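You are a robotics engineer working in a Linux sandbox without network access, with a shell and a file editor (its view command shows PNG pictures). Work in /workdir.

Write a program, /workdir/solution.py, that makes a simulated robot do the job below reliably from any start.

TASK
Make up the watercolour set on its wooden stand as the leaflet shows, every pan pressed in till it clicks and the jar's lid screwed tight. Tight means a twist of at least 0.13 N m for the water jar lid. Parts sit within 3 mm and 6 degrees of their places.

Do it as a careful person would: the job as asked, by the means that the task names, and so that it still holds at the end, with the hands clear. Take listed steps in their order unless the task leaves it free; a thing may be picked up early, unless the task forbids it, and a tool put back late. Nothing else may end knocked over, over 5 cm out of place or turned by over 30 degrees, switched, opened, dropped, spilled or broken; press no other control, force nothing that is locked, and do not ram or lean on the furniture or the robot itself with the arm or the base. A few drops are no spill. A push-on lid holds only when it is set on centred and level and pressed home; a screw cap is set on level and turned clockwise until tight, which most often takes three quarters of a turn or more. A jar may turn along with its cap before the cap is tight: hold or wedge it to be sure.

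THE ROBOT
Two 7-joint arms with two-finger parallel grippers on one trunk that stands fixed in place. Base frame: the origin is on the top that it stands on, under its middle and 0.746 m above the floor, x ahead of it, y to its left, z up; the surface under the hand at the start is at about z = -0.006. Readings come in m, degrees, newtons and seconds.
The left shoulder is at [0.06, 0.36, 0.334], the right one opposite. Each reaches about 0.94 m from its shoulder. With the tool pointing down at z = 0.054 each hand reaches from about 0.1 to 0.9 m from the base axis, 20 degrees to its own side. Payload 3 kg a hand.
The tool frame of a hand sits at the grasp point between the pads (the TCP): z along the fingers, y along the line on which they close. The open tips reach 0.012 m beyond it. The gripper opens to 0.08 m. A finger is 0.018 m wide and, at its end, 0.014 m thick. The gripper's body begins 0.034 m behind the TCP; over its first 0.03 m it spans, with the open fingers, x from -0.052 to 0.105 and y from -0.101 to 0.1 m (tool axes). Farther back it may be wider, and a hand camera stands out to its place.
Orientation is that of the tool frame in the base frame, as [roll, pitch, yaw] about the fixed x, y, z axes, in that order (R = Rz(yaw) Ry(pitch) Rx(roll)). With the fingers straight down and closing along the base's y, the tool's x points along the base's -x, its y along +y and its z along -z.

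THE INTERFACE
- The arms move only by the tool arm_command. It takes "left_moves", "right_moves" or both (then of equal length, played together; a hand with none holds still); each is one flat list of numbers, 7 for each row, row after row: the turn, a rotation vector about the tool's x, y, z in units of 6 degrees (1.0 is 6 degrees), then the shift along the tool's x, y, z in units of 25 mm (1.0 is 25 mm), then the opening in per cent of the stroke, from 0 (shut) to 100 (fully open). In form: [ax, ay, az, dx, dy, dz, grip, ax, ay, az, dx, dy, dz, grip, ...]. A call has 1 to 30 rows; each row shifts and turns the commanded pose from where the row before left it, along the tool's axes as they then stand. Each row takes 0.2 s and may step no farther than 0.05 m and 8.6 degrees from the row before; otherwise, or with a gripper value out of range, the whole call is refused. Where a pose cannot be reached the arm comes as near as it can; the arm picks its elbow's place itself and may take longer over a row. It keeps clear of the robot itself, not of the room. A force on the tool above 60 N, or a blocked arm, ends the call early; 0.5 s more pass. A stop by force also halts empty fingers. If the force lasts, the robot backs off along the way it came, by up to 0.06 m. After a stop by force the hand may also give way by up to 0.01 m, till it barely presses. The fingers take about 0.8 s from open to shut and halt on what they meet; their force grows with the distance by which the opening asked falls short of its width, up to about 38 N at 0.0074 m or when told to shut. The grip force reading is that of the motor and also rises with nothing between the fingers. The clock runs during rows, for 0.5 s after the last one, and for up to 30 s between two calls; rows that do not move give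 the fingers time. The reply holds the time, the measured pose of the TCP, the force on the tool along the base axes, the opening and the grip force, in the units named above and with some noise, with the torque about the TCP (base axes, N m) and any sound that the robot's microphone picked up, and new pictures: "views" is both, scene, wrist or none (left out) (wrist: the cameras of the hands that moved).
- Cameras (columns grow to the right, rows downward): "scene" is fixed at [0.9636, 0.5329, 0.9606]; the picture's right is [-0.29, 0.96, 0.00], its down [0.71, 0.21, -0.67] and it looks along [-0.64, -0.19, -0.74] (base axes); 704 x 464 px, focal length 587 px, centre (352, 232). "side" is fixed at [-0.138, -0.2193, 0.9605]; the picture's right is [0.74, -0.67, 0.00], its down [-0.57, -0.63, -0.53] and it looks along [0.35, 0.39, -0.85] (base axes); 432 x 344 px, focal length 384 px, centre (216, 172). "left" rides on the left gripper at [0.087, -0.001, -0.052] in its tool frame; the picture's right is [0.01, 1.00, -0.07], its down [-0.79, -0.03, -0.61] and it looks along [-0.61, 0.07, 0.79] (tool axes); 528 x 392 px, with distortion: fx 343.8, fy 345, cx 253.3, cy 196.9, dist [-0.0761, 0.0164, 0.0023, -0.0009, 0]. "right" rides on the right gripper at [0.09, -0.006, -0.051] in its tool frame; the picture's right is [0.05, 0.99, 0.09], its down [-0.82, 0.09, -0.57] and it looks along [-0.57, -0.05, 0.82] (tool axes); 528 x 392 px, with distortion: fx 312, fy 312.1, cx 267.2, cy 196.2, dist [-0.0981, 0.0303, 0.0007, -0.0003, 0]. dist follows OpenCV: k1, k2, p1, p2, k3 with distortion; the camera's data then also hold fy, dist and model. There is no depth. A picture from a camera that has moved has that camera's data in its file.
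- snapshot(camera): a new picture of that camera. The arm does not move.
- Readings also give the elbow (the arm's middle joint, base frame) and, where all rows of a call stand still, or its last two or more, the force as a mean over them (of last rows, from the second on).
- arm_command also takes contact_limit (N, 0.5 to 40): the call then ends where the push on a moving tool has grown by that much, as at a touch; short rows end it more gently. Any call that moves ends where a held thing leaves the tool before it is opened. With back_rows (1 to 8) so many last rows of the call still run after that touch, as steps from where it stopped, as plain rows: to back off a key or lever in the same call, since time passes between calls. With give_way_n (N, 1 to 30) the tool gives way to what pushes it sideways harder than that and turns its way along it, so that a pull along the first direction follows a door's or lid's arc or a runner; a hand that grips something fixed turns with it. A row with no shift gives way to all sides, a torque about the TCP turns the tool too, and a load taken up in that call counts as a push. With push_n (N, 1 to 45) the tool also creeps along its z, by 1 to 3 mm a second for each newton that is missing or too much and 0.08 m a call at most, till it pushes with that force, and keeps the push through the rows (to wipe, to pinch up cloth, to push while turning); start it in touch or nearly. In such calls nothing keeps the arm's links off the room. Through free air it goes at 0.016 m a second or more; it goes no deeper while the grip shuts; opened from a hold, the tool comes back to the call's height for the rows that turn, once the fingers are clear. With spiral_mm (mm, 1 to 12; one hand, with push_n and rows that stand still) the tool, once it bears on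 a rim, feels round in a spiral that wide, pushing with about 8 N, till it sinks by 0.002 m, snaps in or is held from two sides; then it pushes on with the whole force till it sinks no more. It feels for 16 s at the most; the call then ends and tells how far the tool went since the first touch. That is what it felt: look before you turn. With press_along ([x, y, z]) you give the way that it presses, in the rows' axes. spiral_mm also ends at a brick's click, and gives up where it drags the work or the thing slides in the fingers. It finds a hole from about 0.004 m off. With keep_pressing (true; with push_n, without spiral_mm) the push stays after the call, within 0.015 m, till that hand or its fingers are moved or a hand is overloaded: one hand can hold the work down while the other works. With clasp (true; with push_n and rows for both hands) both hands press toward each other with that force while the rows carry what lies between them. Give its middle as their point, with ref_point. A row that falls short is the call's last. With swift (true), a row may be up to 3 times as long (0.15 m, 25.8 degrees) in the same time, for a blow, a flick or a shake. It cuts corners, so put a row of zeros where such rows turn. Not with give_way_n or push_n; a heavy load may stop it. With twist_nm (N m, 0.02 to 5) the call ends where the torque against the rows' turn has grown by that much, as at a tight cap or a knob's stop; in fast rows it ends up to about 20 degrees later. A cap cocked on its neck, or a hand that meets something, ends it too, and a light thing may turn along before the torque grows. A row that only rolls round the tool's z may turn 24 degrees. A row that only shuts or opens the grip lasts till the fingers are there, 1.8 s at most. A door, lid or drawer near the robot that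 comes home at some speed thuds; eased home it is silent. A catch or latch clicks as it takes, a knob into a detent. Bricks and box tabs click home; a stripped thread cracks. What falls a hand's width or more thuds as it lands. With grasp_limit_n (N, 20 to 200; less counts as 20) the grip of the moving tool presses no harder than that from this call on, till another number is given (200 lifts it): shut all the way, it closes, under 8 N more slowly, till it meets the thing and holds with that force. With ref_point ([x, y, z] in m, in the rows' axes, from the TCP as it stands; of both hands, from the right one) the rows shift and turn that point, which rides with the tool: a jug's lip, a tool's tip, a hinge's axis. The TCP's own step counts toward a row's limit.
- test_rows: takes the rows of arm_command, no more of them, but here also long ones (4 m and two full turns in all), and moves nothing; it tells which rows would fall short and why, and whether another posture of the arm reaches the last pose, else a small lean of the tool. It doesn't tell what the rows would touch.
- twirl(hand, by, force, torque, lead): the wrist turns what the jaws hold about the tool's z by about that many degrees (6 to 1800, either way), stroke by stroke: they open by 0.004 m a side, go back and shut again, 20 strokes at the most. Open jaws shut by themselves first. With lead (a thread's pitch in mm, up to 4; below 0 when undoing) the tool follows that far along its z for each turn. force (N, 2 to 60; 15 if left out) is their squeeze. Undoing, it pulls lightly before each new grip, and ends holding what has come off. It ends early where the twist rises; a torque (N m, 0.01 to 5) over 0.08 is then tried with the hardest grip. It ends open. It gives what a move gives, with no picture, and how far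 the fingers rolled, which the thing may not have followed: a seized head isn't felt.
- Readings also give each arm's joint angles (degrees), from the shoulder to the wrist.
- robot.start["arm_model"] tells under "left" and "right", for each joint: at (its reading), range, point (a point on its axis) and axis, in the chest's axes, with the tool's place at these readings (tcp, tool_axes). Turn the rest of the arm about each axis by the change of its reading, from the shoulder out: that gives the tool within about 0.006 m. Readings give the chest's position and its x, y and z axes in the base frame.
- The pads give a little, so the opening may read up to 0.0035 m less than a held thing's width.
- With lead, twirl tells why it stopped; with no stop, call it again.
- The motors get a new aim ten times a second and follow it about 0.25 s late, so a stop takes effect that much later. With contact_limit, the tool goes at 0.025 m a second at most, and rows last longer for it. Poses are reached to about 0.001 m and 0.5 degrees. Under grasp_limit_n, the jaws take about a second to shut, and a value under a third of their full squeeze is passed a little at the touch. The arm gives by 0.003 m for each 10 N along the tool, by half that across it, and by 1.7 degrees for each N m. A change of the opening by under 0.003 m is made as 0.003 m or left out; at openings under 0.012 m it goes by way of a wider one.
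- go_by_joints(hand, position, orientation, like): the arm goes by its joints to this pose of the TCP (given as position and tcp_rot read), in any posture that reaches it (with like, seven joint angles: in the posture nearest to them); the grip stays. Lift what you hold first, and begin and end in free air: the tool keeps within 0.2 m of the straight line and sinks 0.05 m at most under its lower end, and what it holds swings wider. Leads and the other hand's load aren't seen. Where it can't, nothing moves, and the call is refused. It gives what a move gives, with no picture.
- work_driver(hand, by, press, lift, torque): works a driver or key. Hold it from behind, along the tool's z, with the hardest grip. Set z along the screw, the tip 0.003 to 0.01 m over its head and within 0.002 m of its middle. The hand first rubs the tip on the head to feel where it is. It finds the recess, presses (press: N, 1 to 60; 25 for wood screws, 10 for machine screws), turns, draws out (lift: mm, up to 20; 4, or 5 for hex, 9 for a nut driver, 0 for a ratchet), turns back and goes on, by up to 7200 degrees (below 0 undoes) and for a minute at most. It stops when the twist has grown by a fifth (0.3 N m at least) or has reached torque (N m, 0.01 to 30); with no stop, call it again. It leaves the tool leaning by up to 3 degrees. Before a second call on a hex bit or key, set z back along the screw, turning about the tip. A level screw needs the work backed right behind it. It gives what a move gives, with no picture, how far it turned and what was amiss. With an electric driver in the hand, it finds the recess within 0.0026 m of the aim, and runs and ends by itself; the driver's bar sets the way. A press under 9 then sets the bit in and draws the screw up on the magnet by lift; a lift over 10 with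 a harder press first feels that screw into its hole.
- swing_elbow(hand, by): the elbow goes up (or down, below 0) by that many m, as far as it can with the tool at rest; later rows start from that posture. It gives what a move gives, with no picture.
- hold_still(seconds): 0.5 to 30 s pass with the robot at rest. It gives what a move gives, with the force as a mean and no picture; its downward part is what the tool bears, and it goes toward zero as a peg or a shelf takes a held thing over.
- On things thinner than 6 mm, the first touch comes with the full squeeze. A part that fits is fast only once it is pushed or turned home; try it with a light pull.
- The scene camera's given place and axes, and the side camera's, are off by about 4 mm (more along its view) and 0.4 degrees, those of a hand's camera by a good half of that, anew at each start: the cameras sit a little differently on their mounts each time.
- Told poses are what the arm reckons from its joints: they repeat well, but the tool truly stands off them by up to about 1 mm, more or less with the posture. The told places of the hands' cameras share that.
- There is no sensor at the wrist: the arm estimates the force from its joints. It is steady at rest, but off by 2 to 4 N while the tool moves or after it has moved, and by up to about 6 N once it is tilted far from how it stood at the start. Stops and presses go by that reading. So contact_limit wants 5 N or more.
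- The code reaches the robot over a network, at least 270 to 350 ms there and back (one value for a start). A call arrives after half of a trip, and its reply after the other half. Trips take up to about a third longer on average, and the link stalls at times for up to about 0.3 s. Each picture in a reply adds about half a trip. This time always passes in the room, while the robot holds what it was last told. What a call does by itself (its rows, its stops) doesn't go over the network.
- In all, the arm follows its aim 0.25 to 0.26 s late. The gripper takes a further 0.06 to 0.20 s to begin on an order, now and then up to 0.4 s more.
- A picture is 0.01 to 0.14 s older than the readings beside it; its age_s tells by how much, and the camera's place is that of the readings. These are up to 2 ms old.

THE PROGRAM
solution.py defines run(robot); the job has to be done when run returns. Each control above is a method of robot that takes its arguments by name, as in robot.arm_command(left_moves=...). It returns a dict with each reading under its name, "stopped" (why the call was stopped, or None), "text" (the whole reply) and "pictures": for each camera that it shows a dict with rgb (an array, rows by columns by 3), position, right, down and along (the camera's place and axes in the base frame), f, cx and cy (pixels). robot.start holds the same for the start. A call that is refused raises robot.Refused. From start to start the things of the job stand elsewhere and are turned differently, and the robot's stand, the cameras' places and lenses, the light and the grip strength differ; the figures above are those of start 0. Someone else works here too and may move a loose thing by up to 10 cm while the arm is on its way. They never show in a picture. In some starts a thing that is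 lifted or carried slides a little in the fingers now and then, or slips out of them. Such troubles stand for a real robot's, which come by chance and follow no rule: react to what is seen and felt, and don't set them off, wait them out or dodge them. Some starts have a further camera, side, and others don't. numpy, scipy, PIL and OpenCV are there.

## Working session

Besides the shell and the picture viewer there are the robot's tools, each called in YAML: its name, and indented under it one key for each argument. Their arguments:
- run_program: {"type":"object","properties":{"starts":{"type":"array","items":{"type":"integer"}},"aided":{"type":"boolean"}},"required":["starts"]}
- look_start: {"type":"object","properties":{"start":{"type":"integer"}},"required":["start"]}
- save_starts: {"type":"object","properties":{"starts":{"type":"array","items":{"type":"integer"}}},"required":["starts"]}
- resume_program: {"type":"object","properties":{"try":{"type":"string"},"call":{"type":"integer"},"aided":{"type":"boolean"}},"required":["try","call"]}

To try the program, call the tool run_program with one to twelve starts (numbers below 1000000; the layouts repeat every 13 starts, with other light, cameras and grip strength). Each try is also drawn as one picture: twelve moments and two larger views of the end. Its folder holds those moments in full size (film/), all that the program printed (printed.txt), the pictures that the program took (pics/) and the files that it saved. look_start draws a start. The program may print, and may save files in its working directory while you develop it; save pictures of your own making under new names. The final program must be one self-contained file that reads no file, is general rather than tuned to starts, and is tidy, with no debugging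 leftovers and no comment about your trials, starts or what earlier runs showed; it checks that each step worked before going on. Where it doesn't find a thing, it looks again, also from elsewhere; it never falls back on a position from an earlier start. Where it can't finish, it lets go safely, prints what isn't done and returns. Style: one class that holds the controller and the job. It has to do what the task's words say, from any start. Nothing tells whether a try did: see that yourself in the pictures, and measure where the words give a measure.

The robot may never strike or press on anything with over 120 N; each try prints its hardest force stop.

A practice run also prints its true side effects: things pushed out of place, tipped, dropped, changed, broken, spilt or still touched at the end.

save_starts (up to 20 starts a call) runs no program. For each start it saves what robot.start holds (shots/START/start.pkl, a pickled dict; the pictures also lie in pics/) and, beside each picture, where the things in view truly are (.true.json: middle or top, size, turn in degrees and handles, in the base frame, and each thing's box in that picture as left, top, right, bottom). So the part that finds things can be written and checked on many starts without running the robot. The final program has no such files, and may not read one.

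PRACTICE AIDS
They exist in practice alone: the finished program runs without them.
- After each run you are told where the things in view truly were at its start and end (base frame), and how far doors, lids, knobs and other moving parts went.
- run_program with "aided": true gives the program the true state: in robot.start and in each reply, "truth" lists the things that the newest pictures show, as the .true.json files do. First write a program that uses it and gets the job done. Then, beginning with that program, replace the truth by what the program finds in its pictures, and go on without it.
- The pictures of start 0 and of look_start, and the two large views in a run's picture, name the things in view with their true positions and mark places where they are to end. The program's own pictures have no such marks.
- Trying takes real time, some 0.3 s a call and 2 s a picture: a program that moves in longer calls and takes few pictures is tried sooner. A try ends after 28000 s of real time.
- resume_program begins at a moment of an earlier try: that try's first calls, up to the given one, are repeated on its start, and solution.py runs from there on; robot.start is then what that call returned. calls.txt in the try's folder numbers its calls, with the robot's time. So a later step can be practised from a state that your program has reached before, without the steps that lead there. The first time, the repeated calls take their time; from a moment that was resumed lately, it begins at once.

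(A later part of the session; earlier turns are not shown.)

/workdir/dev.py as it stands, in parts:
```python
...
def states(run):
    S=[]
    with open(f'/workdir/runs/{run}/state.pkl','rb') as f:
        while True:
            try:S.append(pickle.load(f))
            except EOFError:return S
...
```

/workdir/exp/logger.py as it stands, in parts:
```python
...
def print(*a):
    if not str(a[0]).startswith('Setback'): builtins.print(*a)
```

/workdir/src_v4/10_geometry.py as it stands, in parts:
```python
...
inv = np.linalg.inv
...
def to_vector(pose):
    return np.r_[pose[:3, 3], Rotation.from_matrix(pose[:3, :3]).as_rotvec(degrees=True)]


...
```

View /workdir/v/a.png

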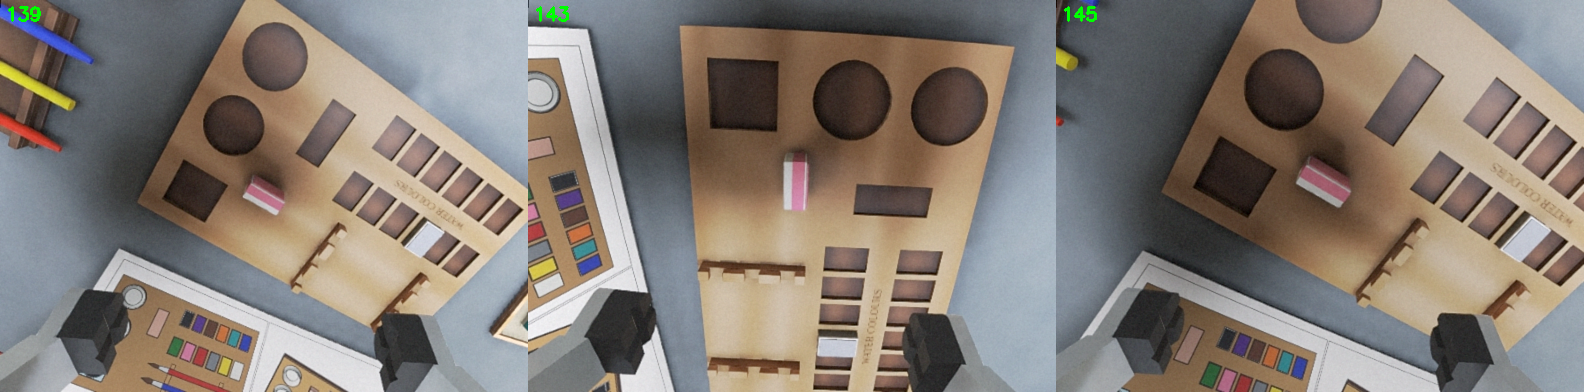

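```bash
cd /workdir && cat > t33.py <<'E'
from dev import *
import sys
for r in sys.argv[1:]:
    S=states(r);print(r,' '.join(f"{s['n']}:"+','.join(f'{x:.0f}' for x in to_vector(inv(S[0]['stand'])@s['stand'])[[0,1,5]]) for s in S))
E
python t33.py 020_start157 020_start158 020_start163; grep -h PRESSED runs/020_start157/log.txt | cut -c1-100; awk '/^  #147 /{f=1} /^  #178 /{exit} f' runs/020_start157/log.txt | sed "s/{'stopped': .*//" | cut -c1-130 | tail -32
```

```text
020_start157 71:-0,0,-0 96:0,-1,-0 121:-0,0,-0 147:0,-0,-0 176:0,1,-1 201:0,1,-1 228:2,1,-1 253:2,1,-1 277:2,1,-1 302:2,2,-1 331:2,3,-1 356:3,3,-1 381:2,4,-1 399:2,4,-1 417:2,5,-1 423:2,5,-1 429:2,5,-1 447:2,4,-1 467:2,4,-1 485:2,3,-1 503:2,4,-1 521:2,4,-1 539:2,5,-2 557:1,7,-2 622:-4,16,-7 629:-4,16,-7
020_start158 68:0,0,-0 93:-0,-0,0 119:0,0,0 144:0,0,0 169:0,-0,-0 195:0,-0,-0 211:0,-0,-0 237:0,0,-0 263:0,1,0 288:0,0,0 313:0,0,-0 340:-0,0,-0 369:-1,0,0 388:-0,0,0 415:0,0,0 448:-1,1,0 468:-0,1,0 486:-0,1,0 506:-0,0,0 525:-0,0,0 545:-0,0,0 565:-0,0,-0 641:-3,6,-3
020_start163 71:0,0,0 97:0,0,-0 123:0,1,-0 154:1,1,-0 183:0,2,-0 207:0,2,-0 233:-0,2,-0 258:1,1,-0 283:1,2,-0 289:1,2,-0 295:1,2,-0 320:0,2,-0 346:0,2,-0 371:0,2,-0 400:0,2,-0 418:-0,2,-0 436:0,3,-0 454:1,2,-0 474:0,2,-0 493:0,2,-0 513:0,1,-0 533:1,1,-0 609:-2,3,-2
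  PRESSED yellow pan True [-3.5 -2.6 22.3] [ 0.08  0.22 -1.97] 12.
  PRESSED green pan True [-6.3 -2.3 23.4] [ 0.42  0.68 -2.42] 12.
  PRESSED white pan True [-4.8 -7.2 35.2] [ 0.6  -0.27 -2.23] 0.
  PRESSED orange pan True [-4.2 -3.  19.3] [ 0.95  0.6  -2.37] 0.
  PRESSED red pan True [-5.2 -2.7 25.8] [ 0.08  0.28 -2.02] 0.
  PRESSED pink pan True [-1.8 -5.3 18.9] [-0.79 -0.14 -2.33] 0.
  PRESSED blue pan True [-0.7 -3.2 16.1] [-0.24  0.   -2.26] 0.
  PRESSED grey pan True [ 1.3 -2.1  4.3] [ 0.33 -0.28 -2.23] 0.
  PRESSED purple pan True [-2.  -5.2 19.6] [-0.78 -0.53 -2.65] 12.
  PRESSED brown pan True [-3.5 -4.7 21.1] [ 0.59  0.12 -2.56] 12.
  PRESSED teal pan True [-2.8 -4.2 21.3] [ 0.02  0.26 -2.38] 12.
  PRESSED black pan True [-4.  -2.3 23.6] [ 0.32  0.93 -2.56] 24.
  #156 342s/402 arm_c r [326.4 -73.4 124.6] [180.  -0. -87.] F [ 1. -1. -1.] w 32.3 {'views': 'wrist'} 
  stand 0.97 203 [0.15 0.5  0.56 0.   0.   0.06]
  #157 344s/404 arm_c r [326.9 -74.3  45.8] [180.   0. -87.] F [ 1. -2.  2.] w 32.3  
  #158 345s/405 arm_c r [326.6 -74.5  46. ] [180.   0. -87.] F [ 1. -2.  1.] w 32.3 {'views': 'wrist'} 
  stand 0.86 342 [-0.24 -0.05 -0.07  0.    0.   -0.07]
  #159 347s/407 arm_c r [326.7 -73.5  33.3] [-180.    0.  -88.] F [ 1. -3.  1.] w 32.3 {'contact_limit': 7} 
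  #160 349s/409 arm_c r [328.2 -73.2  30.8] [180.   0. -88.] F [ 0. -3.  1.] w 32.3 {'contact_limit': 7} 
  INSERT orange pan (0, 0) [1.13 0.49 5.3 ] [ 0.  -2.7  1. ]
  #161 350s/410 arm_c r [326.4 -72.7  33.3] [180.   0. -87.] F [-0. -3.  0.] w 32.3 {'contact_limit': 7} 
  #162 352s/411 arm_c r [327.4 -72.4  31. ] [180.   0. -87.] F [-1. -1.  1.] w 32.3 {'contact_limit': 7} 
  INSERT orange pan (1, 0) [0.33 1.29 5.5 ] [-1.2 -1.4  0.6]
  #163 352s/412 arm_c r [326.2 -75.1  33.2] [-180.    0.  -88.] F [ 0. -1.  1.] w 32.3 {'contact_limit': 7} 
  #164 355s/415 arm_c r [328.  -74.5  26.8] [180.   0. -87.] F [ 1. -2.  4.] w 32.3 {'contact_limit': 7} 
  INSERT orange pan (-1, 0) [ 0.93 -0.81  1.3 ] [ 1.2 -2.2  3.8]
  #165 356s/416 arm_c r [327.9 -74.5  26.8] [180.   0. -87.] F [ 3. -3.  2.] w 37.2  
  #166 358s/417 arm_c r [326.8 -73.5  45.4] [180.   0. -88.] F [ 1. -1. -1.] w 37.2  
  #167 359s/418 arm_c r [326.9 -73.6  45.2] [180.   0. -88.] F [ 1. -1. -1.] w 61.2 {'views': 'wrist'} 
  #168 361s/419 arm_c r [327.4 -74.4 125.1] [180.   0. -88.] F [ 2. -1. -0.] w 61.2  
  #169 362s/420 arm_c r [327.5 -74.2 124.9] [180.   0. -88.] F [ 2. -1. -0.] w 61.2 {'views': 'wrist'} 
  stand 0.85 316 [ 0.23  0.64 -0.05  0.    0.   -0.1 ]
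  track orange pan q 0.91 0.88 shown 0.89 col 1.04 [0.89 0.38 2.22 0.   0.   0.1 ] [328.27 -74.48  16.15]
  SEAT orange pan True [0.89 0.38 2.22 0.   0.   0.1 ]
  #170 365s/423 go_by r [327.7 -73.7 135.5] [180.   0. -88.] F [ 0. -2. -1.] w 61.2 q [ 61.  -3. -14. 158.  -1.  25. -44.] dq 1  
  #171 367s/424 arm_c r [327.4 -73.7  39.1] [-180.   -0.  -88.] F [ 1. -1.  0.] w 0.  
  #172 369s/425 arm_c r [328.6 -73.4  33.7] [-180.   -0.  -88.] F [-1. -2.  1.] w 0.  
  #173 370s/427 arm_c r [328.8 -73.   32.8] [-180.    0.  -88.] F [-4. -3. 19.] w 0.  {'heard': 'snap'}
  PRESSED orange pan True [-4.2 -3.  19.3] [ 0.95  0.6  -2.37] 0.
  #174 372s/428 arm_c r [327.5 -73.7  36.8] [-180.   -0.  -88.] F [-0. -1. -1.] w 0.  
  #175 373s/429 arm_c r [327.7 -73.3  55.3] [-180.   -0.  -88.] F [-0. -0. -2.] w 0.  
  #176 375s/430 arm_c r [327.6 -73.7 135.1] [-180.   -0.  -88.] F [ 1.  0. -1.] w 0.  
PLAN red pan right 180 180 lean 0 tips 6.5 0 cost 0.15 1.16 None [ 70.  25.   1. 118.  -1.  37. -44.] [ 55.  -4. -12. 161.  -2.  2
  #177 377s/432 go_by r [246.9 202.7 118.7] [180.  -0. -64.] F [-0. -1. -0.] w 0. q [ 69.  25.   3. 118.  -2.  37. -43.] dq 2  
```

```bash
cd /workdir && wc -l src/* && cat src/10* src/20*
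```

```text
   98 src/10_geometry.py
  131 src/20_arm.py
  242 src/30_vision.py
   81 src/40_models.py
  176 src/45_parts.py
  237 src/50_control.py
  331 src/60_looking.py
   93 src/70_planning.py
  267 src/80_work.py
 1656 total
"""Makes up the watercolour set on its wooden stand as the leaflet shows.

Lengths are in millimetres and angles in degrees; a pose is a 4 x 4 matrix in the base frame.
"""
from contextlib import suppress
from itertools import islice
from types import SimpleNamespace as Record

import cv2
import numpy as np
from scipy.ndimage import gaussian_filter1d
from scipy.optimize import linear_sum_assignment
from scipy.sparse.csgraph import dijkstra
from scipy.spatial.transform import Rotation

# ---------------------------------------------------------------- geometry

X, Y, Z = range(3)
norm = np.linalg.norm
inv = np.linalg.inv


def shift(x=0.0, y=0.0, z=0.0):
    pose = np.eye(4)
    pose[:3, 3] = x, y, z
    return pose


def turn(axis, degrees):
    """A turn about a coordinate axis; an array of angles gives an array of poses."""
    angle = np.radians(degrees)
    pose = np.zeros(np.shape(angle) + (4, 4))
    i, j = (axis + 1) % 3, (axis + 2) % 3
    pose[..., axis, axis] = pose[..., 3, 3] = 1
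    pose[..., i, i] = pose[..., j, j] = np.cos(angle)
    pose[..., j, i] = np.sin(angle)
    pose[..., i, j] = -pose[..., j, i]
    return pose


def to_pose(vector):
    """The pose of a shift and a rotation vector."""
    pose = shift(*vector[:3])
    pose[:3, :3] = cv2.Rodrigues(np.radians(vector[3:6]))[0]
    return pose


def to_vector(pose):
    return np.r_[pose[:3, 3], Rotation.from_matrix(pose[:3, :3]).as_rotvec(degrees=True)]


def turn_of(pose):
    return shift(*-pose[:3, 3]) @ pose


def apply(pose, points):
    return np.asarray(points, float) @ np.swapaxes(pose[..., :3, :3], -1, -2) + pose[..., None, :3, 3]


def heading_of(pose, axis=X):
    return np.degrees(np.arctan2(pose[Y, axis], pose[X, axis]))


def tilt_of(pose):
    return np.degrees(np.arccos(np.clip(pose[Z, Z], -1, 1)))


def solid(pose, half=(0, 0, 0), radius=0.0, pad=0.0):
    """A box about a pose, widened by radius around its z and by pad all round."""
    return np.r_[inv(pose)[:3].ravel(), half, radius, pad]


def padded(solids, pad):
    return [np.r_[one[:-1], one[-1] + pad] for one in solids]


def distances(points, solids):
    """Signed distances from points (..., 3) to each solid."""
    solids = np.asarray(solids, np.float32)
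    flat = np.reshape(points, (-1, 3)).astype(np.float32)
    x, y, z = (np.abs(flat @ solids[:, 4 * i:4 * i + 3].T + solids[:, 4 * i + 3]) - solids[:, 12 + i]
               for i in (X, Y, Z))

    def corner(a, b):
        return np.sqrt(np.maximum(a, 0) ** 2 + np.maximum(b, 0) ** 2) + np.minimum(np.maximum(a, b), 0)

    gaps = corner(corner(x, y) - solids[:, 15], z) - solids[:, 16]
    return gaps.reshape(np.shape(points)[:-1] + (len(solids),))


def clearance(centres, radii, solids, far=60.0):
    """The least gap between each set of balls (..., n, 3) and the solids, counted up to far."""
    low, high = centres.reshape(-1, 3).min(0), centres.reshape(-1, 3).max(0)
    near = distances((low + high) / 2, solids) < norm(high - low) / 2 + np.max(radii) + far
    gaps = distances(centres, np.asarray(solids)[near]).min(-1, initial=1e4) - radii
    return np.minimum(gaps.min(-1), far)


# ---------------------------------------------------------------- the robot's shape and reach

SIDES = {'left': 1, 'right': -1}
OTHER = {'left': 'right', 'right': 'left'}
MIRROR = np.outer([1, -1, 1, 1], [1, -1, 1, 1])  # the left arm is the right one's mirror image
SHOULDER = shift(60, -360, 334)
UPPER_ARM, FOREARM, WRIST = (82.5, 0, 316), (-82.5, 0, 384), (-88, 0, 207)
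JOINT_RANGE = np.array([[-164, 164], [-99, 99], [-164, 164], [28, 172], [-164, 164], [-8, 179], [-209, 119]])
JOINT_COMFORT = np.array([25, 15, 25, 12, 25, 20, 20])
PARKED = np.array([-60.0, -38, 0, 128, 0, 90, -45])
STROKE = 80.0
LENS = shift(89, 0, -52) @ turn(Y, -32)  # about where a hand camera sits, z into its free view

# Balls (x, y, z, radius) that cover the links from the shoulder to the wrist, in the links' frames.
LINK_BALLS = [np.array(balls, float) for balls in (
    [(0, 55, 0, 72), (0, -55, 0, 72), (0, 0, 100, 65), (0, 0, 170, 60)],
    [(-82, 0, -80, 60), (-40, 30, -30, 60), (0, 55, 0, 60)],
    [(0, -55, 0, 60), (-45, -30, 40, 60), (-82, 0, 95, 60)],
    [(0, 0, -230, 58), (0, 25, -180, 50), (0, 60, -130, 35), (0, 80, -80, 33), (0, 75, 0, 55)],
    [(0, 0, 0, 56), (-44, 0, 0, 50), (-88, 0, -35, 52), (-88, 0, 15, 52)])]
HAND_BALLS = np.array([(0, 0, -140, 47), (-38, -38, -125, 35), (-35, 0, -60, 23), (60, 0, -75, 15), (97, 0, -65, 25)]
                      + [(0, y, z, 30) for y in (-76, -40, 0, 40, 76) for z in (-62, -92)], float)
ARM_RADII = np.vstack(LINK_BALLS + [HAND_BALLS])[:, 3]
UPPER_BALLS, LOWER_BALLS, WRIST_BALLS = slice(0, 4), slice(4, 21), slice(14, None)

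MAST = [solid(shift(0, 0, 15), (0, 0, 30), 52), solid(shift(0, 0, 65), (0, 0, 22), 40),
        solid(shift(-23, 0, 97), (92, 28, 11)), solid(shift(-87, 0, 104), (0, 0, 17), 30),
        solid(shift(-3, 0, 100) @ turn(Y, -14) @ shift(z=450), (0, 0, 450), 19)]
FEET = {side: [solid(shift(60, 360 * sign, 60), (0, 0, 70), 76), solid(shift(60, 360 * sign, 200), (0, 0, 70), 64),
               solid(shift(-25, 360 * sign, 40), (45, 70, 50), 25)] for side, sign in SIDES.items()}
BERTHS = [solid(shift(65, 354 * sign, 90), (0, 0, 60), 95) for sign in SIDES.values()]  # the controller lets no hand in
PLATES = [solid(shift(25, 355 * sign, -20), (135, 96, 20)) for sign in SIDES.values()]


def tool_pose(point, heading, lean=0.0):
    """Fingers down with the hand camera looking toward heading; lean raises the camera's side."""
    return shift(*point) @ turn(Z, heading) @ turn(Y, 180 + np.asarray(lean))


def tips_at(height, heading, lean, roll=0, over=(0, 0, 8)):
    """The tool pose that has a point of the tool over the origin and the fingertips down at that height."""
    pose = tool_pose((0, 0, 0), heading) @ turn(X, roll) @ turn(Y, lean) @ inv(shift(*over))
    return shift(z=height - apply(pose, [(-9, 0, 12), (9, 0, 12)])[:, Z].min()) @ pose


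def backed(poses, way):
    """Tool poses drawn back by that way: first straight up, then along the fingers and on upward."""
    along = max(way - 20, 0)
    poses = poses @ shift(z=-along)
    poses[..., Z, 3] += way - along + along * np.maximum(0.8 + poses[..., Z, Z], 0)
    return poses


def viewing(target, distance, heading, lean):
    """The tool pose at which the hand camera looks at the target from that distance."""
    return tool_pose(target, heading, lean) @ shift(*-LENS[:3, 3] - distance * LENS[:3, Z])


def link_frames(side, joints):
    """The frames of the five links and of the tool for postures (..., 7)."""
    q = np.moveaxis(np.asarray(joints, float), -1, 0)
    frames = [SHOULDER @ turn(Z, q[0]) @ turn(Y, q[1])]
    for step in (turn(Z, q[2]) @ shift(*UPPER_ARM), turn(Y, q[3]), shift(*FOREARM) @ turn(Z, q[4]),
                 turn(Y, q[5]), shift(*WRIST) @ turn(Z, q[6])):
        frames.append(frames[-1] @ step)
    return frames if side == 'right' else [frame * MIRROR for frame in frames]


def arm_balls(side, frames):
    flip = [1, -SIDES[side], 1]
    return np.concatenate([apply(frame, balls[:, :3] * flip)
                           for frame, balls in zip(frames, LINK_BALLS + [HAND_BALLS])], -2)


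def self_clearance(balls):
    gaps = norm(balls[..., UPPER_BALLS, None, :] - balls[..., None, WRIST_BALLS, :], axis=-1)
    return (gaps - ARM_RADII[UPPER_BALLS, None] - ARM_RADII[WRIST_BALLS]).min((-1, -2))


def gripper_points(opening):
    """Points on the fingers and on the underside of the gripper, in the tool frame."""
    fingers = [(x, sign * (opening / 2 + y), z) for sign in (-1, 1) for x in (-9, -3, 3, 9)
               for z, thick in ((12, 14), (2, 14), (-8, 15), (-20, 21)) for y in (0, thick / 2, thick)]
    body = [(x, y, z) for y in np.linspace(-101, 101, 13) for x, z in ((-16, -34), (16, -34), (-29, -62), (29, -62))]
    cameras = [(x, y, z) for y in (-18, 18) for x, z in ((-35, -36), (-52, -42), (80, -48), (105, -42), (120, -62))]
    return np.array(fingers + body + cameras, float)


def postures(side, poses):
    """Postures (..., n, 7) that give each tool pose, over a sweep of the last joint; NaN where there is none."""
    poses = np.asarray(poses) if side == 'right' else np.asarray(poses) * MIRROR
    q7 = np.arange(-206.0, 118, 3)
    wrist = inv(SHOULDER) @ poses[..., None, :, :] @ (turn(Z, -q7) @ inv(shift(*WRIST)))
    reach = np.einsum('...ij,...i->...j', wrist[..., :3, :3], wrist[..., :3, 3])
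    upper, fore = norm(UPPER_ARM), norm(FOREARM)
    upper_angle, fore_angle = np.arctan2(UPPER_ARM[X], UPPER_ARM[Z]), np.arctan2(FOREARM[X], FOREARM[Z])
    found = []
    with np.errstate(invalid='ignore', divide='ignore'):
        bend = np.arccos(((reach ** 2).sum(-1) - upper ** 2 - fore ** 2) / (2 * upper * fore))
        q4 = np.degrees(bend + upper_angle - fore_angle)
        across = upper * np.sin(fore_angle - bend) + FOREARM[X]
        along = upper * np.cos(fore_angle - bend) + FOREARM[Z]
        swivel = np.arcsin(-reach[..., Y] / across)
        for twist in (swivel, np.copysign(np.pi, swivel) - swivel):
            q6 = np.degrees(np.arctan2(across * np.cos(twist), along) - np.arctan2(reach[..., X], reach[..., Z]))
            q5, q6 = np.degrees(twist), (q6 + 90) % 360 - 90
            r = wrist @ turn(Y, -q6) @ turn(Z, -q5) @ turn(Y, -q4)
            for sign in (1, -1):
                q1 = np.degrees(np.arctan2(sign * r[..., Y, Z], sign * r[..., X, Z]))
                q2 = np.degrees(sign * np.arccos(r[..., Z, Z]))
                q3 = np.degrees(np.arctan2(sign * r[..., Z, Y], -sign * r[..., Z, X]))
                found.append(np.stack([q1, q2, q3, q4, q5, q6, q7 + 0 * q1], -1))
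    found = np.concatenate(found, -2)
    found[~((found > JOINT_RANGE[:, 0] + 1.5) & (found < JOINT_RANGE[:, 1] - 1.5)).all(-1)] = np.nan
    return found


def strain(joints):
    """How awkward postures are: near the joints' ends or with the elbow swung out."""
    margin = np.minimum(joints - JOINT_RANGE[:, 0], JOINT_RANGE[:, 1] - joints)
    cost = 4 * (np.maximum(1 - margin / JOINT_COMFORT, 0) ** 2).sum(-1)
    cost += (joints[..., 4] / 80) ** 2 + (joints[..., 2] / 90) ** 2 + np.maximum(1 - joints[..., 3] / 70, 0)
    cost += 4 * np.sin(np.radians(joints[..., 1:3])).prod(-1) ** 2
    return np.nan_to_num(cost, nan=np.inf)


def crowding(gap, least, ample):
    """A cost that is nil for an ample gap and infinite under the least one."""
    return np.where(gap < least, np.inf, 3 * np.maximum((ample - gap) / (ample - least), 0) ** 2)
```

```bash
cd /workdir && cat src/45* src/50*
```

```text
# ---------------------------------------------------------------- the loose parts

SQUARELY, ALL_ROUND = range(0, 360, 90), range(0, 360, 18)
LEANS = (0, 12, -12, 24, 36, -24, 47, -32, 53, 60, 70)


def make_hold(tips, headings, leans=LEANS, cost=0.0, width=None, roll=0, short=0.0):
    """A way to hold a part: with the fingertips at that height, at any of the headings and leans.

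    Width is that of a place narrower than the part; short is how far above its seat the part may be let go.
    """
    return Record(tips=tips, turns=[(heading, lean) for lean in leans for heading in headings],
                  cost=cost, width=width, roll=roll, short=short)


def make_kind(name, extent, outline, foot, edges, paint, symmetry, holds, floor=0.0):
    """A kind of part, described standing on z = 0 and kept in a frame at its middle.

    Its top's outline and its foot serve to find it, the edges to locate it from close by and the paint spots to
    tell its colour. It is the same again after a turn by symmetry, and it starts on a floor that high above the table.
    """
    middle = shift(z=-extent[Z] / 2)
    return Record(name=name, half=np.divide(extent, 2), outline=moved(middle, outline), paint=apply(middle, paint),
                  contour=moved(middle, np.vstack([outline] + foot)), edges=moved(middle, np.vstack(edges)),
                  symmetry=symmetry, round=symmetry < 90, long=extent[X] > 100, holds=holds, floor=floor,
                  fallen=False, colour=None)


def make_stick(name, profile, paint_end):
    """A pencil or brush along x, with a profile of (x, radius) pairs; it is painted from its butt to paint_end."""
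    (butt, butt_radius), shape = profile[0], shaft(4.5, profile, 2)
    shape = shape[(shape[:, X] > paint_end) | (np.arange(len(shape)) % 6 < 2)]
    ends = [edge((x, -2, z), (x, 2, z), 3) for x, z in ((butt, butt_radius + 4), (paint_end, 8.6))]
    holds = [make_hold(0.5, (0, 180), LEANS[:5], abs(roll) / 10, roll=roll, short=abs(roll) / 8)
             for roll in (0, 8, -8, 15, -15, 20, -20)]
    return make_kind(name, (184, 9, 9), np.vstack([edge((-75, y, 4.5), (75, y, 4.5), 16) for y in (-4.5, 4.5)]), [],
                     [shape] + ends, spots(np.arange(butt + 2, paint_end - 1, 2.5), (-1.5, 1.5), 4.5), 360, holds, RACK_FLOOR)


def make_fallen(name, extent, symmetry, marks=(), paint_xs=(-4, 0, 4), neck=0.0, colour=None):
    """A box-shaped part that has fallen on its head or on its side, with its top and any neck toward x."""
    length, width, height = np.subtract(extent, (neck, 0, 0))
    top = rectangle(shift(-neck / 2, z=height), length, width, 3, ANY, SKYLINE)
    foot = rectangle(shift(-neck / 2, z=0.5), length, width, 4, ANY, OUTWARD)
    sides = moved(shift(-neck / 2), posts(length, width, 2, height - 2, int(height / 7)))
    kind = make_kind(name, extent, top, [foot], [top, foot, sides, *marks], spots(paint_xs, np.arange(-2, 3) * width / 6, height),
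                     symmetry, [make_hold(height / 3, SQUARELY, LEANS[:9])])
    kind.fallen, kind.colour = True, colour
    return kind


SKYLINE = (-0.9, 0, 0.44)  # the facing of a top edge that only shows against the background
PAN_SHELL = [rectangle(shift(z=13.6), 21.3, 32.4, 2.5, INWARD), rectangle(shift(z=0.8), 21, 32, 4, ANY, OUTWARD),
             posts(21, 32, 2, 12, 2)]
PAN_PAINT = [rectangle(shift(z=14.2), 18.6, 29.8, 4, OUTWARD, (0.7, 0, 0.7)),
             rectangle(shift(z=5.3), 21.3, 32.4, 4, DOWN, OUTWARD)]
PAN, PALE_PAN = (make_kind(
    'pan', (21, 32, 14.5), rectangle(shift(z=14), 20, 31, 4, ANY, SKYLINE),
    [rectangle(shift(z=5.3), 21.3, 32.4, 4, ANY, OUTWARD)], edges,
    spots((-6, 0, 6), range(-10, 11, 5), 14.3), 180, [make_hold(6.5, SQUARELY), make_hold(10.5, (90, 270), cost=3, short=4.5)],
    TRAY_FLOOR) for edges in (PAN_SHELL + PAN_PAINT, PAN_SHELL))
ERASER = make_kind(
    'eraser', (22, 52, 16), rectangle(shift(z=15.3), 21.5, 51.5, 4), [],
    [rectangle(shift(z=15.3), 21.5, 51.5, 3), rectangle(shift(z=0.8), 22, 52, 4, ANY, OUTWARD), posts(21.5, 51.5, 2, 14, 2)],
    spots((-6, 0, 6), range(-21, 22, 7), 16), 180, [make_hold(6.5, SQUARELY)])
DISH = make_kind(
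    'dish', (48.2, 48.2, 18), circle(shift(z=17.6), 24.2, 40, INWARD), [],
    [circle(shift(z=17.6), 24, 48), circle(shift(z=17.8), 20.9, 36, OUTWARD, OUTWARD),
     circle(shift(z=0.5), 23.1, 36, ANY, OUTWARD)],
    spots(range(-14, 15, 7), range(-14, 15, 7), 17), 18, [make_hold(7, ALL_ROUND)])
JAR = make_kind(
    'jar', (42.2, 42.2, 45), rectangle(shift(z=34.7), 42.2, 42.2, 5, ANY, SKYLINE),
    [rectangle(shift(z=0.5), 42, 42, 5, ANY, OUTWARD), circle(shift(z=45), 12.6, 20, OUTWARD)],
    [rectangle(shift(z=34.7), 42.2, 42.2, 5), circle(shift(z=45), 16, 24, INWARD), circle(shift(z=45), 12.6, 24, OUTWARD),
     rectangle(shift(z=0.5), 42, 42, 5, ANY, OUTWARD), posts(42, 42, 2, 33, 4)],
    np.vstack([spots((-16, 16), (-16, 16), 35), circle(shift(z=42), 16, 12)[:, POINT]]), 90,
    [make_hold(18, SQUARELY), make_hold(36.5, ALL_ROUND, cost=2, width=32)])
LID = make_kind(
    'lid', (40, 40, 12.3), circle(shift(z=12.3), 19.6, 36, ANY, SKYLINE), [circle(shift(z=0.3), 19.9, 36, DOWN, OUTWARD)],
    [circle(shift(z=12.3), 19.6, 60, ANY, SKYLINE), circle(shift(z=0.3), 19.9, 60, DOWN, OUTWARD)],
    spots(range(-12, 13, 6), range(-12, 13, 6), 12.3), 18, [make_hold(2.5, ALL_ROUND)])
PENCIL = make_stick('pencil', [(-84.8, 4.4), (67, 4.4), (87, 0.5)], 67.2)
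WASH_BRUSH = make_stick('wash brush', [(-88, 2.6), (-62, 4.5), (55, 4.5), (74, 3.5), (81, 4.4), (95, 0.5)], 54.5)
ROUND_BRUSH = make_stick('round brush', [(-88, 2.6), (-62, 4.4), (55, 4.4), (72, 2.5), (78, 2.9), (89, 0.5)], 54.5)
FALLEN = [
    *(make_fallen('pan', (14, width, height), 360, [edge((-1.7, -width / 2, height), (-1.7, width / 2, height), 8, INWARD)],
                  (0.6, 2, 3.4)) for width, height in ((32.2, 21.2), (21.2, 32.2))),
    make_fallen('pan', (21, 32, 14.5), 180, colour='white'),
    make_fallen('eraser', (16, 52, 22), 180), make_fallen('eraser', (16, 22, 52), 180),
    make_fallen('jar', (45, 42.2, 42.2), 360, [shaft(21.1, [(13, 16), (22.5, 16)], 1.5),
                                              circle(shift(22.5, z=21.1) @ turn(Y, 90), 16, 36, ANY, OUTWARD)], (-16, -5, 6), 10.3)]

COLOURS = {
    'white': (205, 204, 198), 'yellow': (205, 182, 25), 'orange': (215, 105, 30), 'red': (175, 28, 34),
    'pink': (212, 135, 175), 'green': (35, 135, 45), 'blue': (30, 55, 165), 'grey': (130, 130, 134),
    'purple': (98, 45, 150), 'brown': (105, 56, 36), 'teal': (20, 142, 140), 'black': (32, 32, 35),
    'pale pink': (205, 165, 155), 'light blue': (140, 175, 190)}
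PRINTED = {  # the pans' colours on the leaflet, against a brightness of 100 for the wood around them
    'white': (201, 189, 171), 'yellow': (201, 141, 29), 'orange': (203, 74, 34), 'red': (151, 27, 39),
    'pink': (203, 87, 117), 'green': (35, 83, 30), 'blue': (32, 48, 127), 'grey': (91, 87, 83),
    'purple': (68, 38, 100), 'brown': (78, 38, 30), 'teal': (28, 105, 93), 'black': (28, 25, 23)}
STICKS = {'yellow': PENCIL, 'blue': WASH_BRUSH, 'red': ROUND_BRUSH}


def resized(kind, size):
    changes = {name: moved(scaling(size), getattr(kind, name)) for name in ('outline', 'contour', 'edges')}
    changes.update({name: getattr(kind, name) * size for name in ('half', 'paint', 'floor')})
    return Record(**{**vars(kind), **changes})


def fit_pose(pictures, edges, pose, spread, solids=()):
    """Fits a model's pose, known to within a spread of shifts and turns along its own axes."""
    distance = min(norm(picture.eye[:3, 3] - pose[:3, 3]) for picture in pictures)
    reach = int(min(900 * max(spread[:3]) / distance, 60)) + 4
    fit = fit_edges(pictures, lambda v, p: moved(inv(p.eye) @ pose @ to_pose(v), edges), spread, (reach, 2, 2), solids, True)
    fit.pose = pose @ to_pose(fit.values)
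    return fit


def locate(pictures, kind, pose, solids, tilt):
    """Fits a part's pose as lying level, unless it meets the edges clearly better with a tilt of about that much."""
    level = shift(*pose[:3, 3]) @ turn(Z, heading_of(pose))
    fit = fit_pose(pictures, kind.edges, level, (4, 3, 0, 0, 0, 2) if kind.long else (3, 3, 2, 0, 0, 4), solids)
    for start in [fit.pose] + [pose] * int(tilt_of(pose) > 1):
        if tilt and fit.quality < 0.9 and not kind.long:
            tilted = fit_pose(pictures, kind.edges, start, (2, 2, 2.5, tilt, tilt, 3), solids)
            if tilted.quality > fit.quality + 0.06 and tilt_of(tilted.pose) > 4:
                fit = tilted
    return fit


def slide_along(picture, kind, pose):
    """A stick's pose, either way round and shifted along it, at which its outline and its paint best meet the picture."""
    poses = np.array([pose @ flip @ shift(x) for flip in turn(Z, [0, 180]) for x in range(-44, 45, 2)])
    view = match_edges(picture, np.vstack([moved(inv(picture.eye) @ pose, kind.edges) for pose in poses]), 1.3, ())
    outlined = np.where(view.shown, view.weights, 0.7).reshape(len(poses), -1)
    pixels = project(picture, apply(poses, kind.paint))
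    colours = lookup(picture.rgb, pixels) + 10
    tints = colours / colours.mean(2, keepdims=True) - 1
    paint = np.median(tints, (0, 1))
    painted = np.where(is_free(picture, pixels), np.clip(tints @ paint / (0.8 * paint @ paint + 0.01), 0, 1), 0.7)
    return poses[(outlined.mean(1) + 1.5 * painted.reshape(len(poses), -1, 2).max(2).mean(1)).argmax()]


def overlap(kind, pose, other):
    return norm((inv(pose) @ other)[:2, 3] / kind.half[:2]) < 1.6


def sightings(picture, kind, floor, count):
    """The poses at which the picture shows something like the kind's outline on a floor of that height."""
    eye, top = picture.eye, kind.outline[0, Z]
    distance = (floor + kind.half[Z] + top - eye[Z, 3]) / eye[Z, Z]
    plane = shift(*(eye[:3, 3] + eye[:3, Z] * distance)) @ turn(Z, heading_of(eye))
    angles = [0] if kind.round else np.arange(0, 180 if kind.long else kind.symmetry, min(6, 0.4 * distance / kind.half.max()))
    peaks = scan(picture, kind.outline, plane, (0.85 * distance, 0.7 * distance), distance / 280, angles, 10 * count)
    poses = [pose @ shift(z=-top) for _, pose in peaks]
    if not kind.long:
        return [pose @ flip for pose in poses[:count] for flip in turn(Z, range(0, kind.symmetry, 180))]
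    poses = [pose for i, pose in enumerate(poses) if not any(overlap(kind, other, pose) for other in poses[:i])]
    fits = [fit_pose([picture], shaft(0, [(-55, 4.5), (55, 4.5)], 6), pose, (0, 3, 0, 0, 0, 2)) for pose in poses[:count]]
    return [slide_along(picture, kind, fit.pose) for fit in fits if fit.quality > 0.5]


def misfit(colours, paint, light, doubt):
    """How unlike a paint most of the colours are, allowing for sheen and for a light that is only roughly known."""
    if not len(colours):
        return np.inf
    gain, sheen, hue = (grid.reshape(-1, 1) for grid in np.meshgrid(
        np.geomspace(0.25, 2.2, 30), np.linspace(0, 150, 11), np.radians(range(-15, 16, 5))))
    tints = Rotation.from_rotvec(hue * np.full(3, 3 ** -0.5)).apply(paint).clip(0)
    looks = np.minimum(np.hypot(gain * tints, sheen), 255)
    costs = (((colours[:, None] - looks) / (6 + 0.04 * looks.max(1, keepdims=True))) ** 2).sum(2)
    costs += ((np.log(gain / light) / doubt) ** 2 + (sheen / gain / 50) ** 2 + (hue / 0.12) ** 2).ravel()
    return np.percentile(costs.min(1), 70)


# ---------------------------------------------------------------- the job

HOVER = 100.0  # how far from a part the hand begins and ends its work on it
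SURVEY = [(280, 430, 0, 25), (400, 200, 0, 5), (230, 70, -40, 20)]  # the left hand's first views: x, y, heading, lean
TALL = 315.0  # how high a thing that has not been seen may stand
LET_GO = 3.5  # how much wider than a part the fingers open beside its neighbours
PRESSES, TIGHT = (26, 40, 52, 55), 0.2  # the presses on a pan in N, and the twist for the lid in N m
GIVE = 0.31  # how far the arm gives for each newton
WIGGLES = ((0, 0), (1, 0), (-1, 0), (0, 0.8), (0, -0.8), (2.2, 0), (-2.2, 0), (0, 0))  # where a part feels for its seat
TRIES = 12  # how often a part is worked on at the most
LIKE, SURE = 16.0, 0.5  # the greatest colour misfit and the least edge quality of a part that is recognised


def require(condition, trouble):
    if not condition:
        raise RuntimeError(trouble)


class WatercolourJob:
    """Drives both arms, keeps track of the things on the table and does the job."""

    def __init__(self, robot):
        self.robot = robot
        self.state = dict(robot.start)
        self.sounds = []
        self.aim = {side: self.tool(side) for side in SIDES}  # the commanded poses, which rows start from
        self.opening = {side: STROKE for side in SIDES}
        self.mount = {side: np.eye(4) for side in SIDES}  # corrections to the hand cameras' told places
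        self.cast = {side: np.ones(3) for side in SIDES}  # how each hand camera shows grey
        self.side = 'left'  # the arm at work
        self.stand = self.size = self.table = self.easel = None
        self.home = None  # where the stand was first seen
        self.backdrop = []  # as solids: the leaflet, and the room behind it, where anything may stand
        self.parts = []
        self.supports, self.rails = [], []  # as solids: the tray and the rack, and the rack's rails
        self.bare_spots = []  # where parts have lain, and others can be set down
        self.venture = None  # the hand and the tool pose that it last set out for
        self.balked = []  # the ventures in which something went wrong
        self.work = None  # the tool pose at which the hand is at work, for as long as it is down among the things
        self.held = self.hold = self.girth = None  # the part in the fingers, its pose in the tool frame and its width

    # ------------------------------------------------------------ controller

    def call(self, control, **arguments):
        try:
            reply = getattr(self.robot, control)(**arguments)
        except self.robot.Refused as refusal:
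            raise RuntimeError(f'{control} is refused ({refusal})') from refusal
        self.state.update(reply)
        self.sounds.append(str(reply.get('heard')))
        return reply

    def tool(self, side=None):
        side = side or self.side
        pose = shift(*np.multiply(self.state[side + '_position'], 1000))
        pose[:3, :3] = Rotation.from_euler('xyz', self.state[side + '_tcp_rot'], degrees=True).as_matrix()
        return pose

    def joints(self, side):
        return np.array(self.state[side + '_joint angles'], float)

    def width(self):
        return 1000 * self.state[self.side + '_gripper_width']

    def force(self):
        return np.array(self.state[self.side + '_contact_force'], float)

    def rows(self, goals, pace):
        """Rows that lead in straight lines through the goals, pace millimetres each at the most."""
        rows, here = [], self.aim[self.side]
        for goal in goals:
            start, way = here, to_vector(inv(here) @ goal)
            count = int(max(norm(way[:3]) / pace, norm(way[3:]) / 6)) + 1
            for i in range(1, count + 1):
                step = to_vector(inv(here) @ start @ to_pose(way * i / count))
                rows += [*step[3:] / 6, *step[:3] / 25, 100 * self.opening[self.side] / STROKE]
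                here = here @ to_pose(step)
        return [float(number) for number in rows]

    def glide(self, *goals, pace=20.0, **options):
        """Moves the tool in straight lines through the goals; with none, it stands still for a row."""
        goals = goals or [self.aim[self.side]]
        rows = self.rows(goals, pace)
        for first in range(0, len(rows), 7 * 30):
            reply = self.call('arm_command', **{self.side + '_moves': rows[first:first + 7 * 30]}, **options)
            if reply['stopped']:
                break
        self.aim[self.side] = self.tool() if reply['stopped'] else goals[-1]
        return reply

    def nudge(self, *goals, **options):
        """Glides through the goals, making up for how far the tool now stands off its commanded pose."""
        lag = inv(self.tool()) @ self.aim[self.side]
        return self.glide(*(goal @ lag for goal in goals), **options)

    def set_opening(self, opening):
        self.opening[self.side] = min(opening, STROKE)
        self.glide()

    def take_picture(self):
        data = self.glide(views='wrist')['pictures'][self.side]
        return make_picture(data, self.side, self.tool(), self.width(), self.mount[self.side])

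    # ------------------------------------------------------------ keeping clear

    def fixtures(self):
        return MAST + FEET['left'] + FEET['right'] + self.backdrop

    def things(self, but=None):
        """The stand, the tray, the rack and the parts as solids."""
        if self.stand is None:
            return []
        solids = [solid(self.stand @ shift(z=-20), (*np.multiply(BOARD, self.size / 2), 20))] + self.supports[:1] + self.rails
        solids += [solid(self.stand @ shift(*np.multiply(rest, self.size)), np.multiply(REST_HALF, self.size)) for rest in RESTS]
        for part in self.parts:
            if part.found and part is not but:
                half = part.kind.half
                solids.append(solid(part.pose, (0, 0, half[Z]), half[X]) if part.kind.round else solid(part.pose, half))
        return solids

    def tall_things(self, side, other_posture):
        """The mast, the easel and the other arm, which the controller gives a wide berth."""
        other = OTHER[side]
        balls = arm_balls(other, link_frames(other, other_posture))
        arm = [solid(shift(*ball), pad=radius) for ball, radius in zip(balls, ARM_RADII)]
        return MAST + padded(self.backdrop, 4) + padded(FEET[other], 26) + padded(arm, 20)

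    def low_things(self, height=55):
        """A layer that holds what lies on the table, and the easel too for as long as that is not found."""
        return [solid(np.eye(4), (3000, 3000, TALL if self.easel is None else self.table + height))]

    def arm_gap(self, side, frames, tall):
        """The least gap between the arm in each posture and the robot or the room."""
        balls = arm_balls(side, frames)
        return np.min([clearance(balls, ARM_RADII, tall), self_clearance(balls) - 8,
                       clearance(balls[..., WRIST_BALLS, :], ARM_RADII[WRIST_BALLS], padded(FEET[side], 10)),
                       clearance(balls[..., LOWER_BALLS, :], ARM_RADII[LOWER_BALLS],
                                 padded(self.low_things(15) + self.things(), 10))], 0)

    def best_postures(self, side, tracks):
        """For tracks of tool poses (n, k, 4, 4): the cost of each and the posture to begin it in."""
        options = postures(side, tracks)
        options = np.take_along_axis(options, np.argsort(strain(options))[..., :24, None], -2)
        costs = strain(options)
        valid = np.isfinite(costs)
        if valid.any():
            costs[valid] += crowding(self.arm_gap(side, link_frames(side, options[valid]), self.tall_things(side, PARKED)), 0, 38)
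        total = costs[:, -1]
        for k in range(tracks.shape[1] - 2, -1, -1):
            steps = np.nan_to_num(np.abs(options[:, k, :, None] - options[:, k + 1, None]).max(-1))
            total = np.maximum(costs[:, k], (total[:, None] + (steps / 45) ** 2).min(-1))
        total = total + 0.2 * costs[:, 0] + np.nan_to_num(np.abs(options[:, 0] - self.joints(side)).max(-1)) / 400
        return total.min(1), options[np.arange(len(total)), 0, total.argmin(1)]

    def hand_points(self):
        """Points on the working hand and on what it holds, in the tool frame."""
        points = gripper_points(self.width())
        if self.held:
            points = np.vstack([points, apply(self.hold, box_corners(-self.held.kind.half, self.held.kind.half))])
        return points

    def gaps(self, joints, tall):
        """For postures of the working arm: the gaps of the hand to the table's things and to the rest, and of the arm."""
        frames = link_frames(self.side, joints)
        points = apply(frames[-1], self.hand_points())
        return np.array([clearance(points, 0, self.low_things()), clearance(points, 0, tall + FEET[self.side]),
                         self.arm_gap(self.side, frames, tall)])

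    def way_is_clear(self, start, end, tall):
        """Whether turning all joints evenly from one posture to the other keeps clear of everything."""
        share = np.linspace(0, 1, int(np.abs(end - start).max() / 3) + 3)[:, None]
        joints = start + share * (end - start)
        path = link_frames(self.side, joints)[-1][:, :3, 3]
        if (norm(path - path[0] - share * (path[-1] - path[0]), axis=1).max() > 180
                or path[:, Z].min() < min(path[0, Z], path[-1, Z]) - 35):
            return False
        return all(gaps.min() >= min(22, gaps[0] - 2, gaps[-1] - 2) for gaps in self.gaps(joints, tall))

    def route(self, goal, refused):
        """Postures that lead to the goal by clear joint moves, leaving out the refused moves."""
        side = self.side
        start, tall = self.joints(side), self.tall_things(side, self.joints(OTHER[side]))
        nodes = [(swing, lean, 0, bend, 0, 180 - lean - bend, roll) for swing in range(-105, 141, 35)
                 for lean, bend in ((-55, 140), (-30, 130), (5, 100)) for roll in (-160, -50, 60)]
        for share in (0, 0.5, 1):
            near = start + share * (goal - start)
            pose = link_frames(side, near)[-1]
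            aside = [shift(z=lift) @ pose for lift in (50, 120, 220, 330)] + [backed(pose, 90)]
            aside += [shift(x, y, 50) @ pose for x, y in ((-90, 0), (90, 0), (0, -90), (0, 90))]
            for options in postures(side, aside):
                costs = strain(options) + np.nan_to_num(np.abs(options - near).max(-1)) / 30
                if np.isfinite(costs.min()):
                    nodes.append(options[costs.argmin()])
        nodes = np.vstack([start, goal, np.array(nodes)[self.gaps(nodes, tall).min(0) > 25]])
        lengths = np.abs(nodes[:, None] - nodes).max(-1) + 60
        for end in refused:
            lengths[0, np.abs(nodes - end).max(-1) < 3] = 0
        clear = set()
        while True:
            before = dijkstra(lengths, indices=0, return_predecessors=True)[1]
            require(before[1] >= 0, 'the arm has no clear way')
            chain = [1]
            while chain[0] != 0:
                chain.insert(0, before[chain[0]])
            for a, b in zip(chain, chain[1:]):
                if (a, b) not in clear and not self.way_is_clear(nodes[a], nodes[b], tall):
                    lengths[a, b] = lengths[b, a] = 0
                    break
                clear.add((a, b))
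            else:
                return nodes[chain[1:]]

    def travel(self, goal):
        """Takes the arm to a posture through free air."""
        refused = []
        for _ in range(10):
            for stop in self.route(goal, refused):
                pose = link_frames(self.side, stop)[-1]
                angles = Rotation.from_matrix(pose[:3, :3]).as_euler('xyz', degrees=True)
                try:
                    reply = self.call('go_by_joints', hand=self.side, position=(pose[:3, 3] / 1000).tolist(),
                                      orientation=angles.tolist(), like=stop.tolist())
                except RuntimeError:
                    refused.append(stop)
                    break
                self.aim[self.side], refused = self.tool() if reply['stopped'] else pose, []
                require(not reply['stopped'], 'the arm was stopped on its way')
            else:
                return
        raise RuntimeError('the arm refuses the way')

    def use(self, side):
        """Makes this arm the one at work; the other one goes out of its way."""
        if side != self.side:
            self.travel(PARKED)
            self.side = side
```

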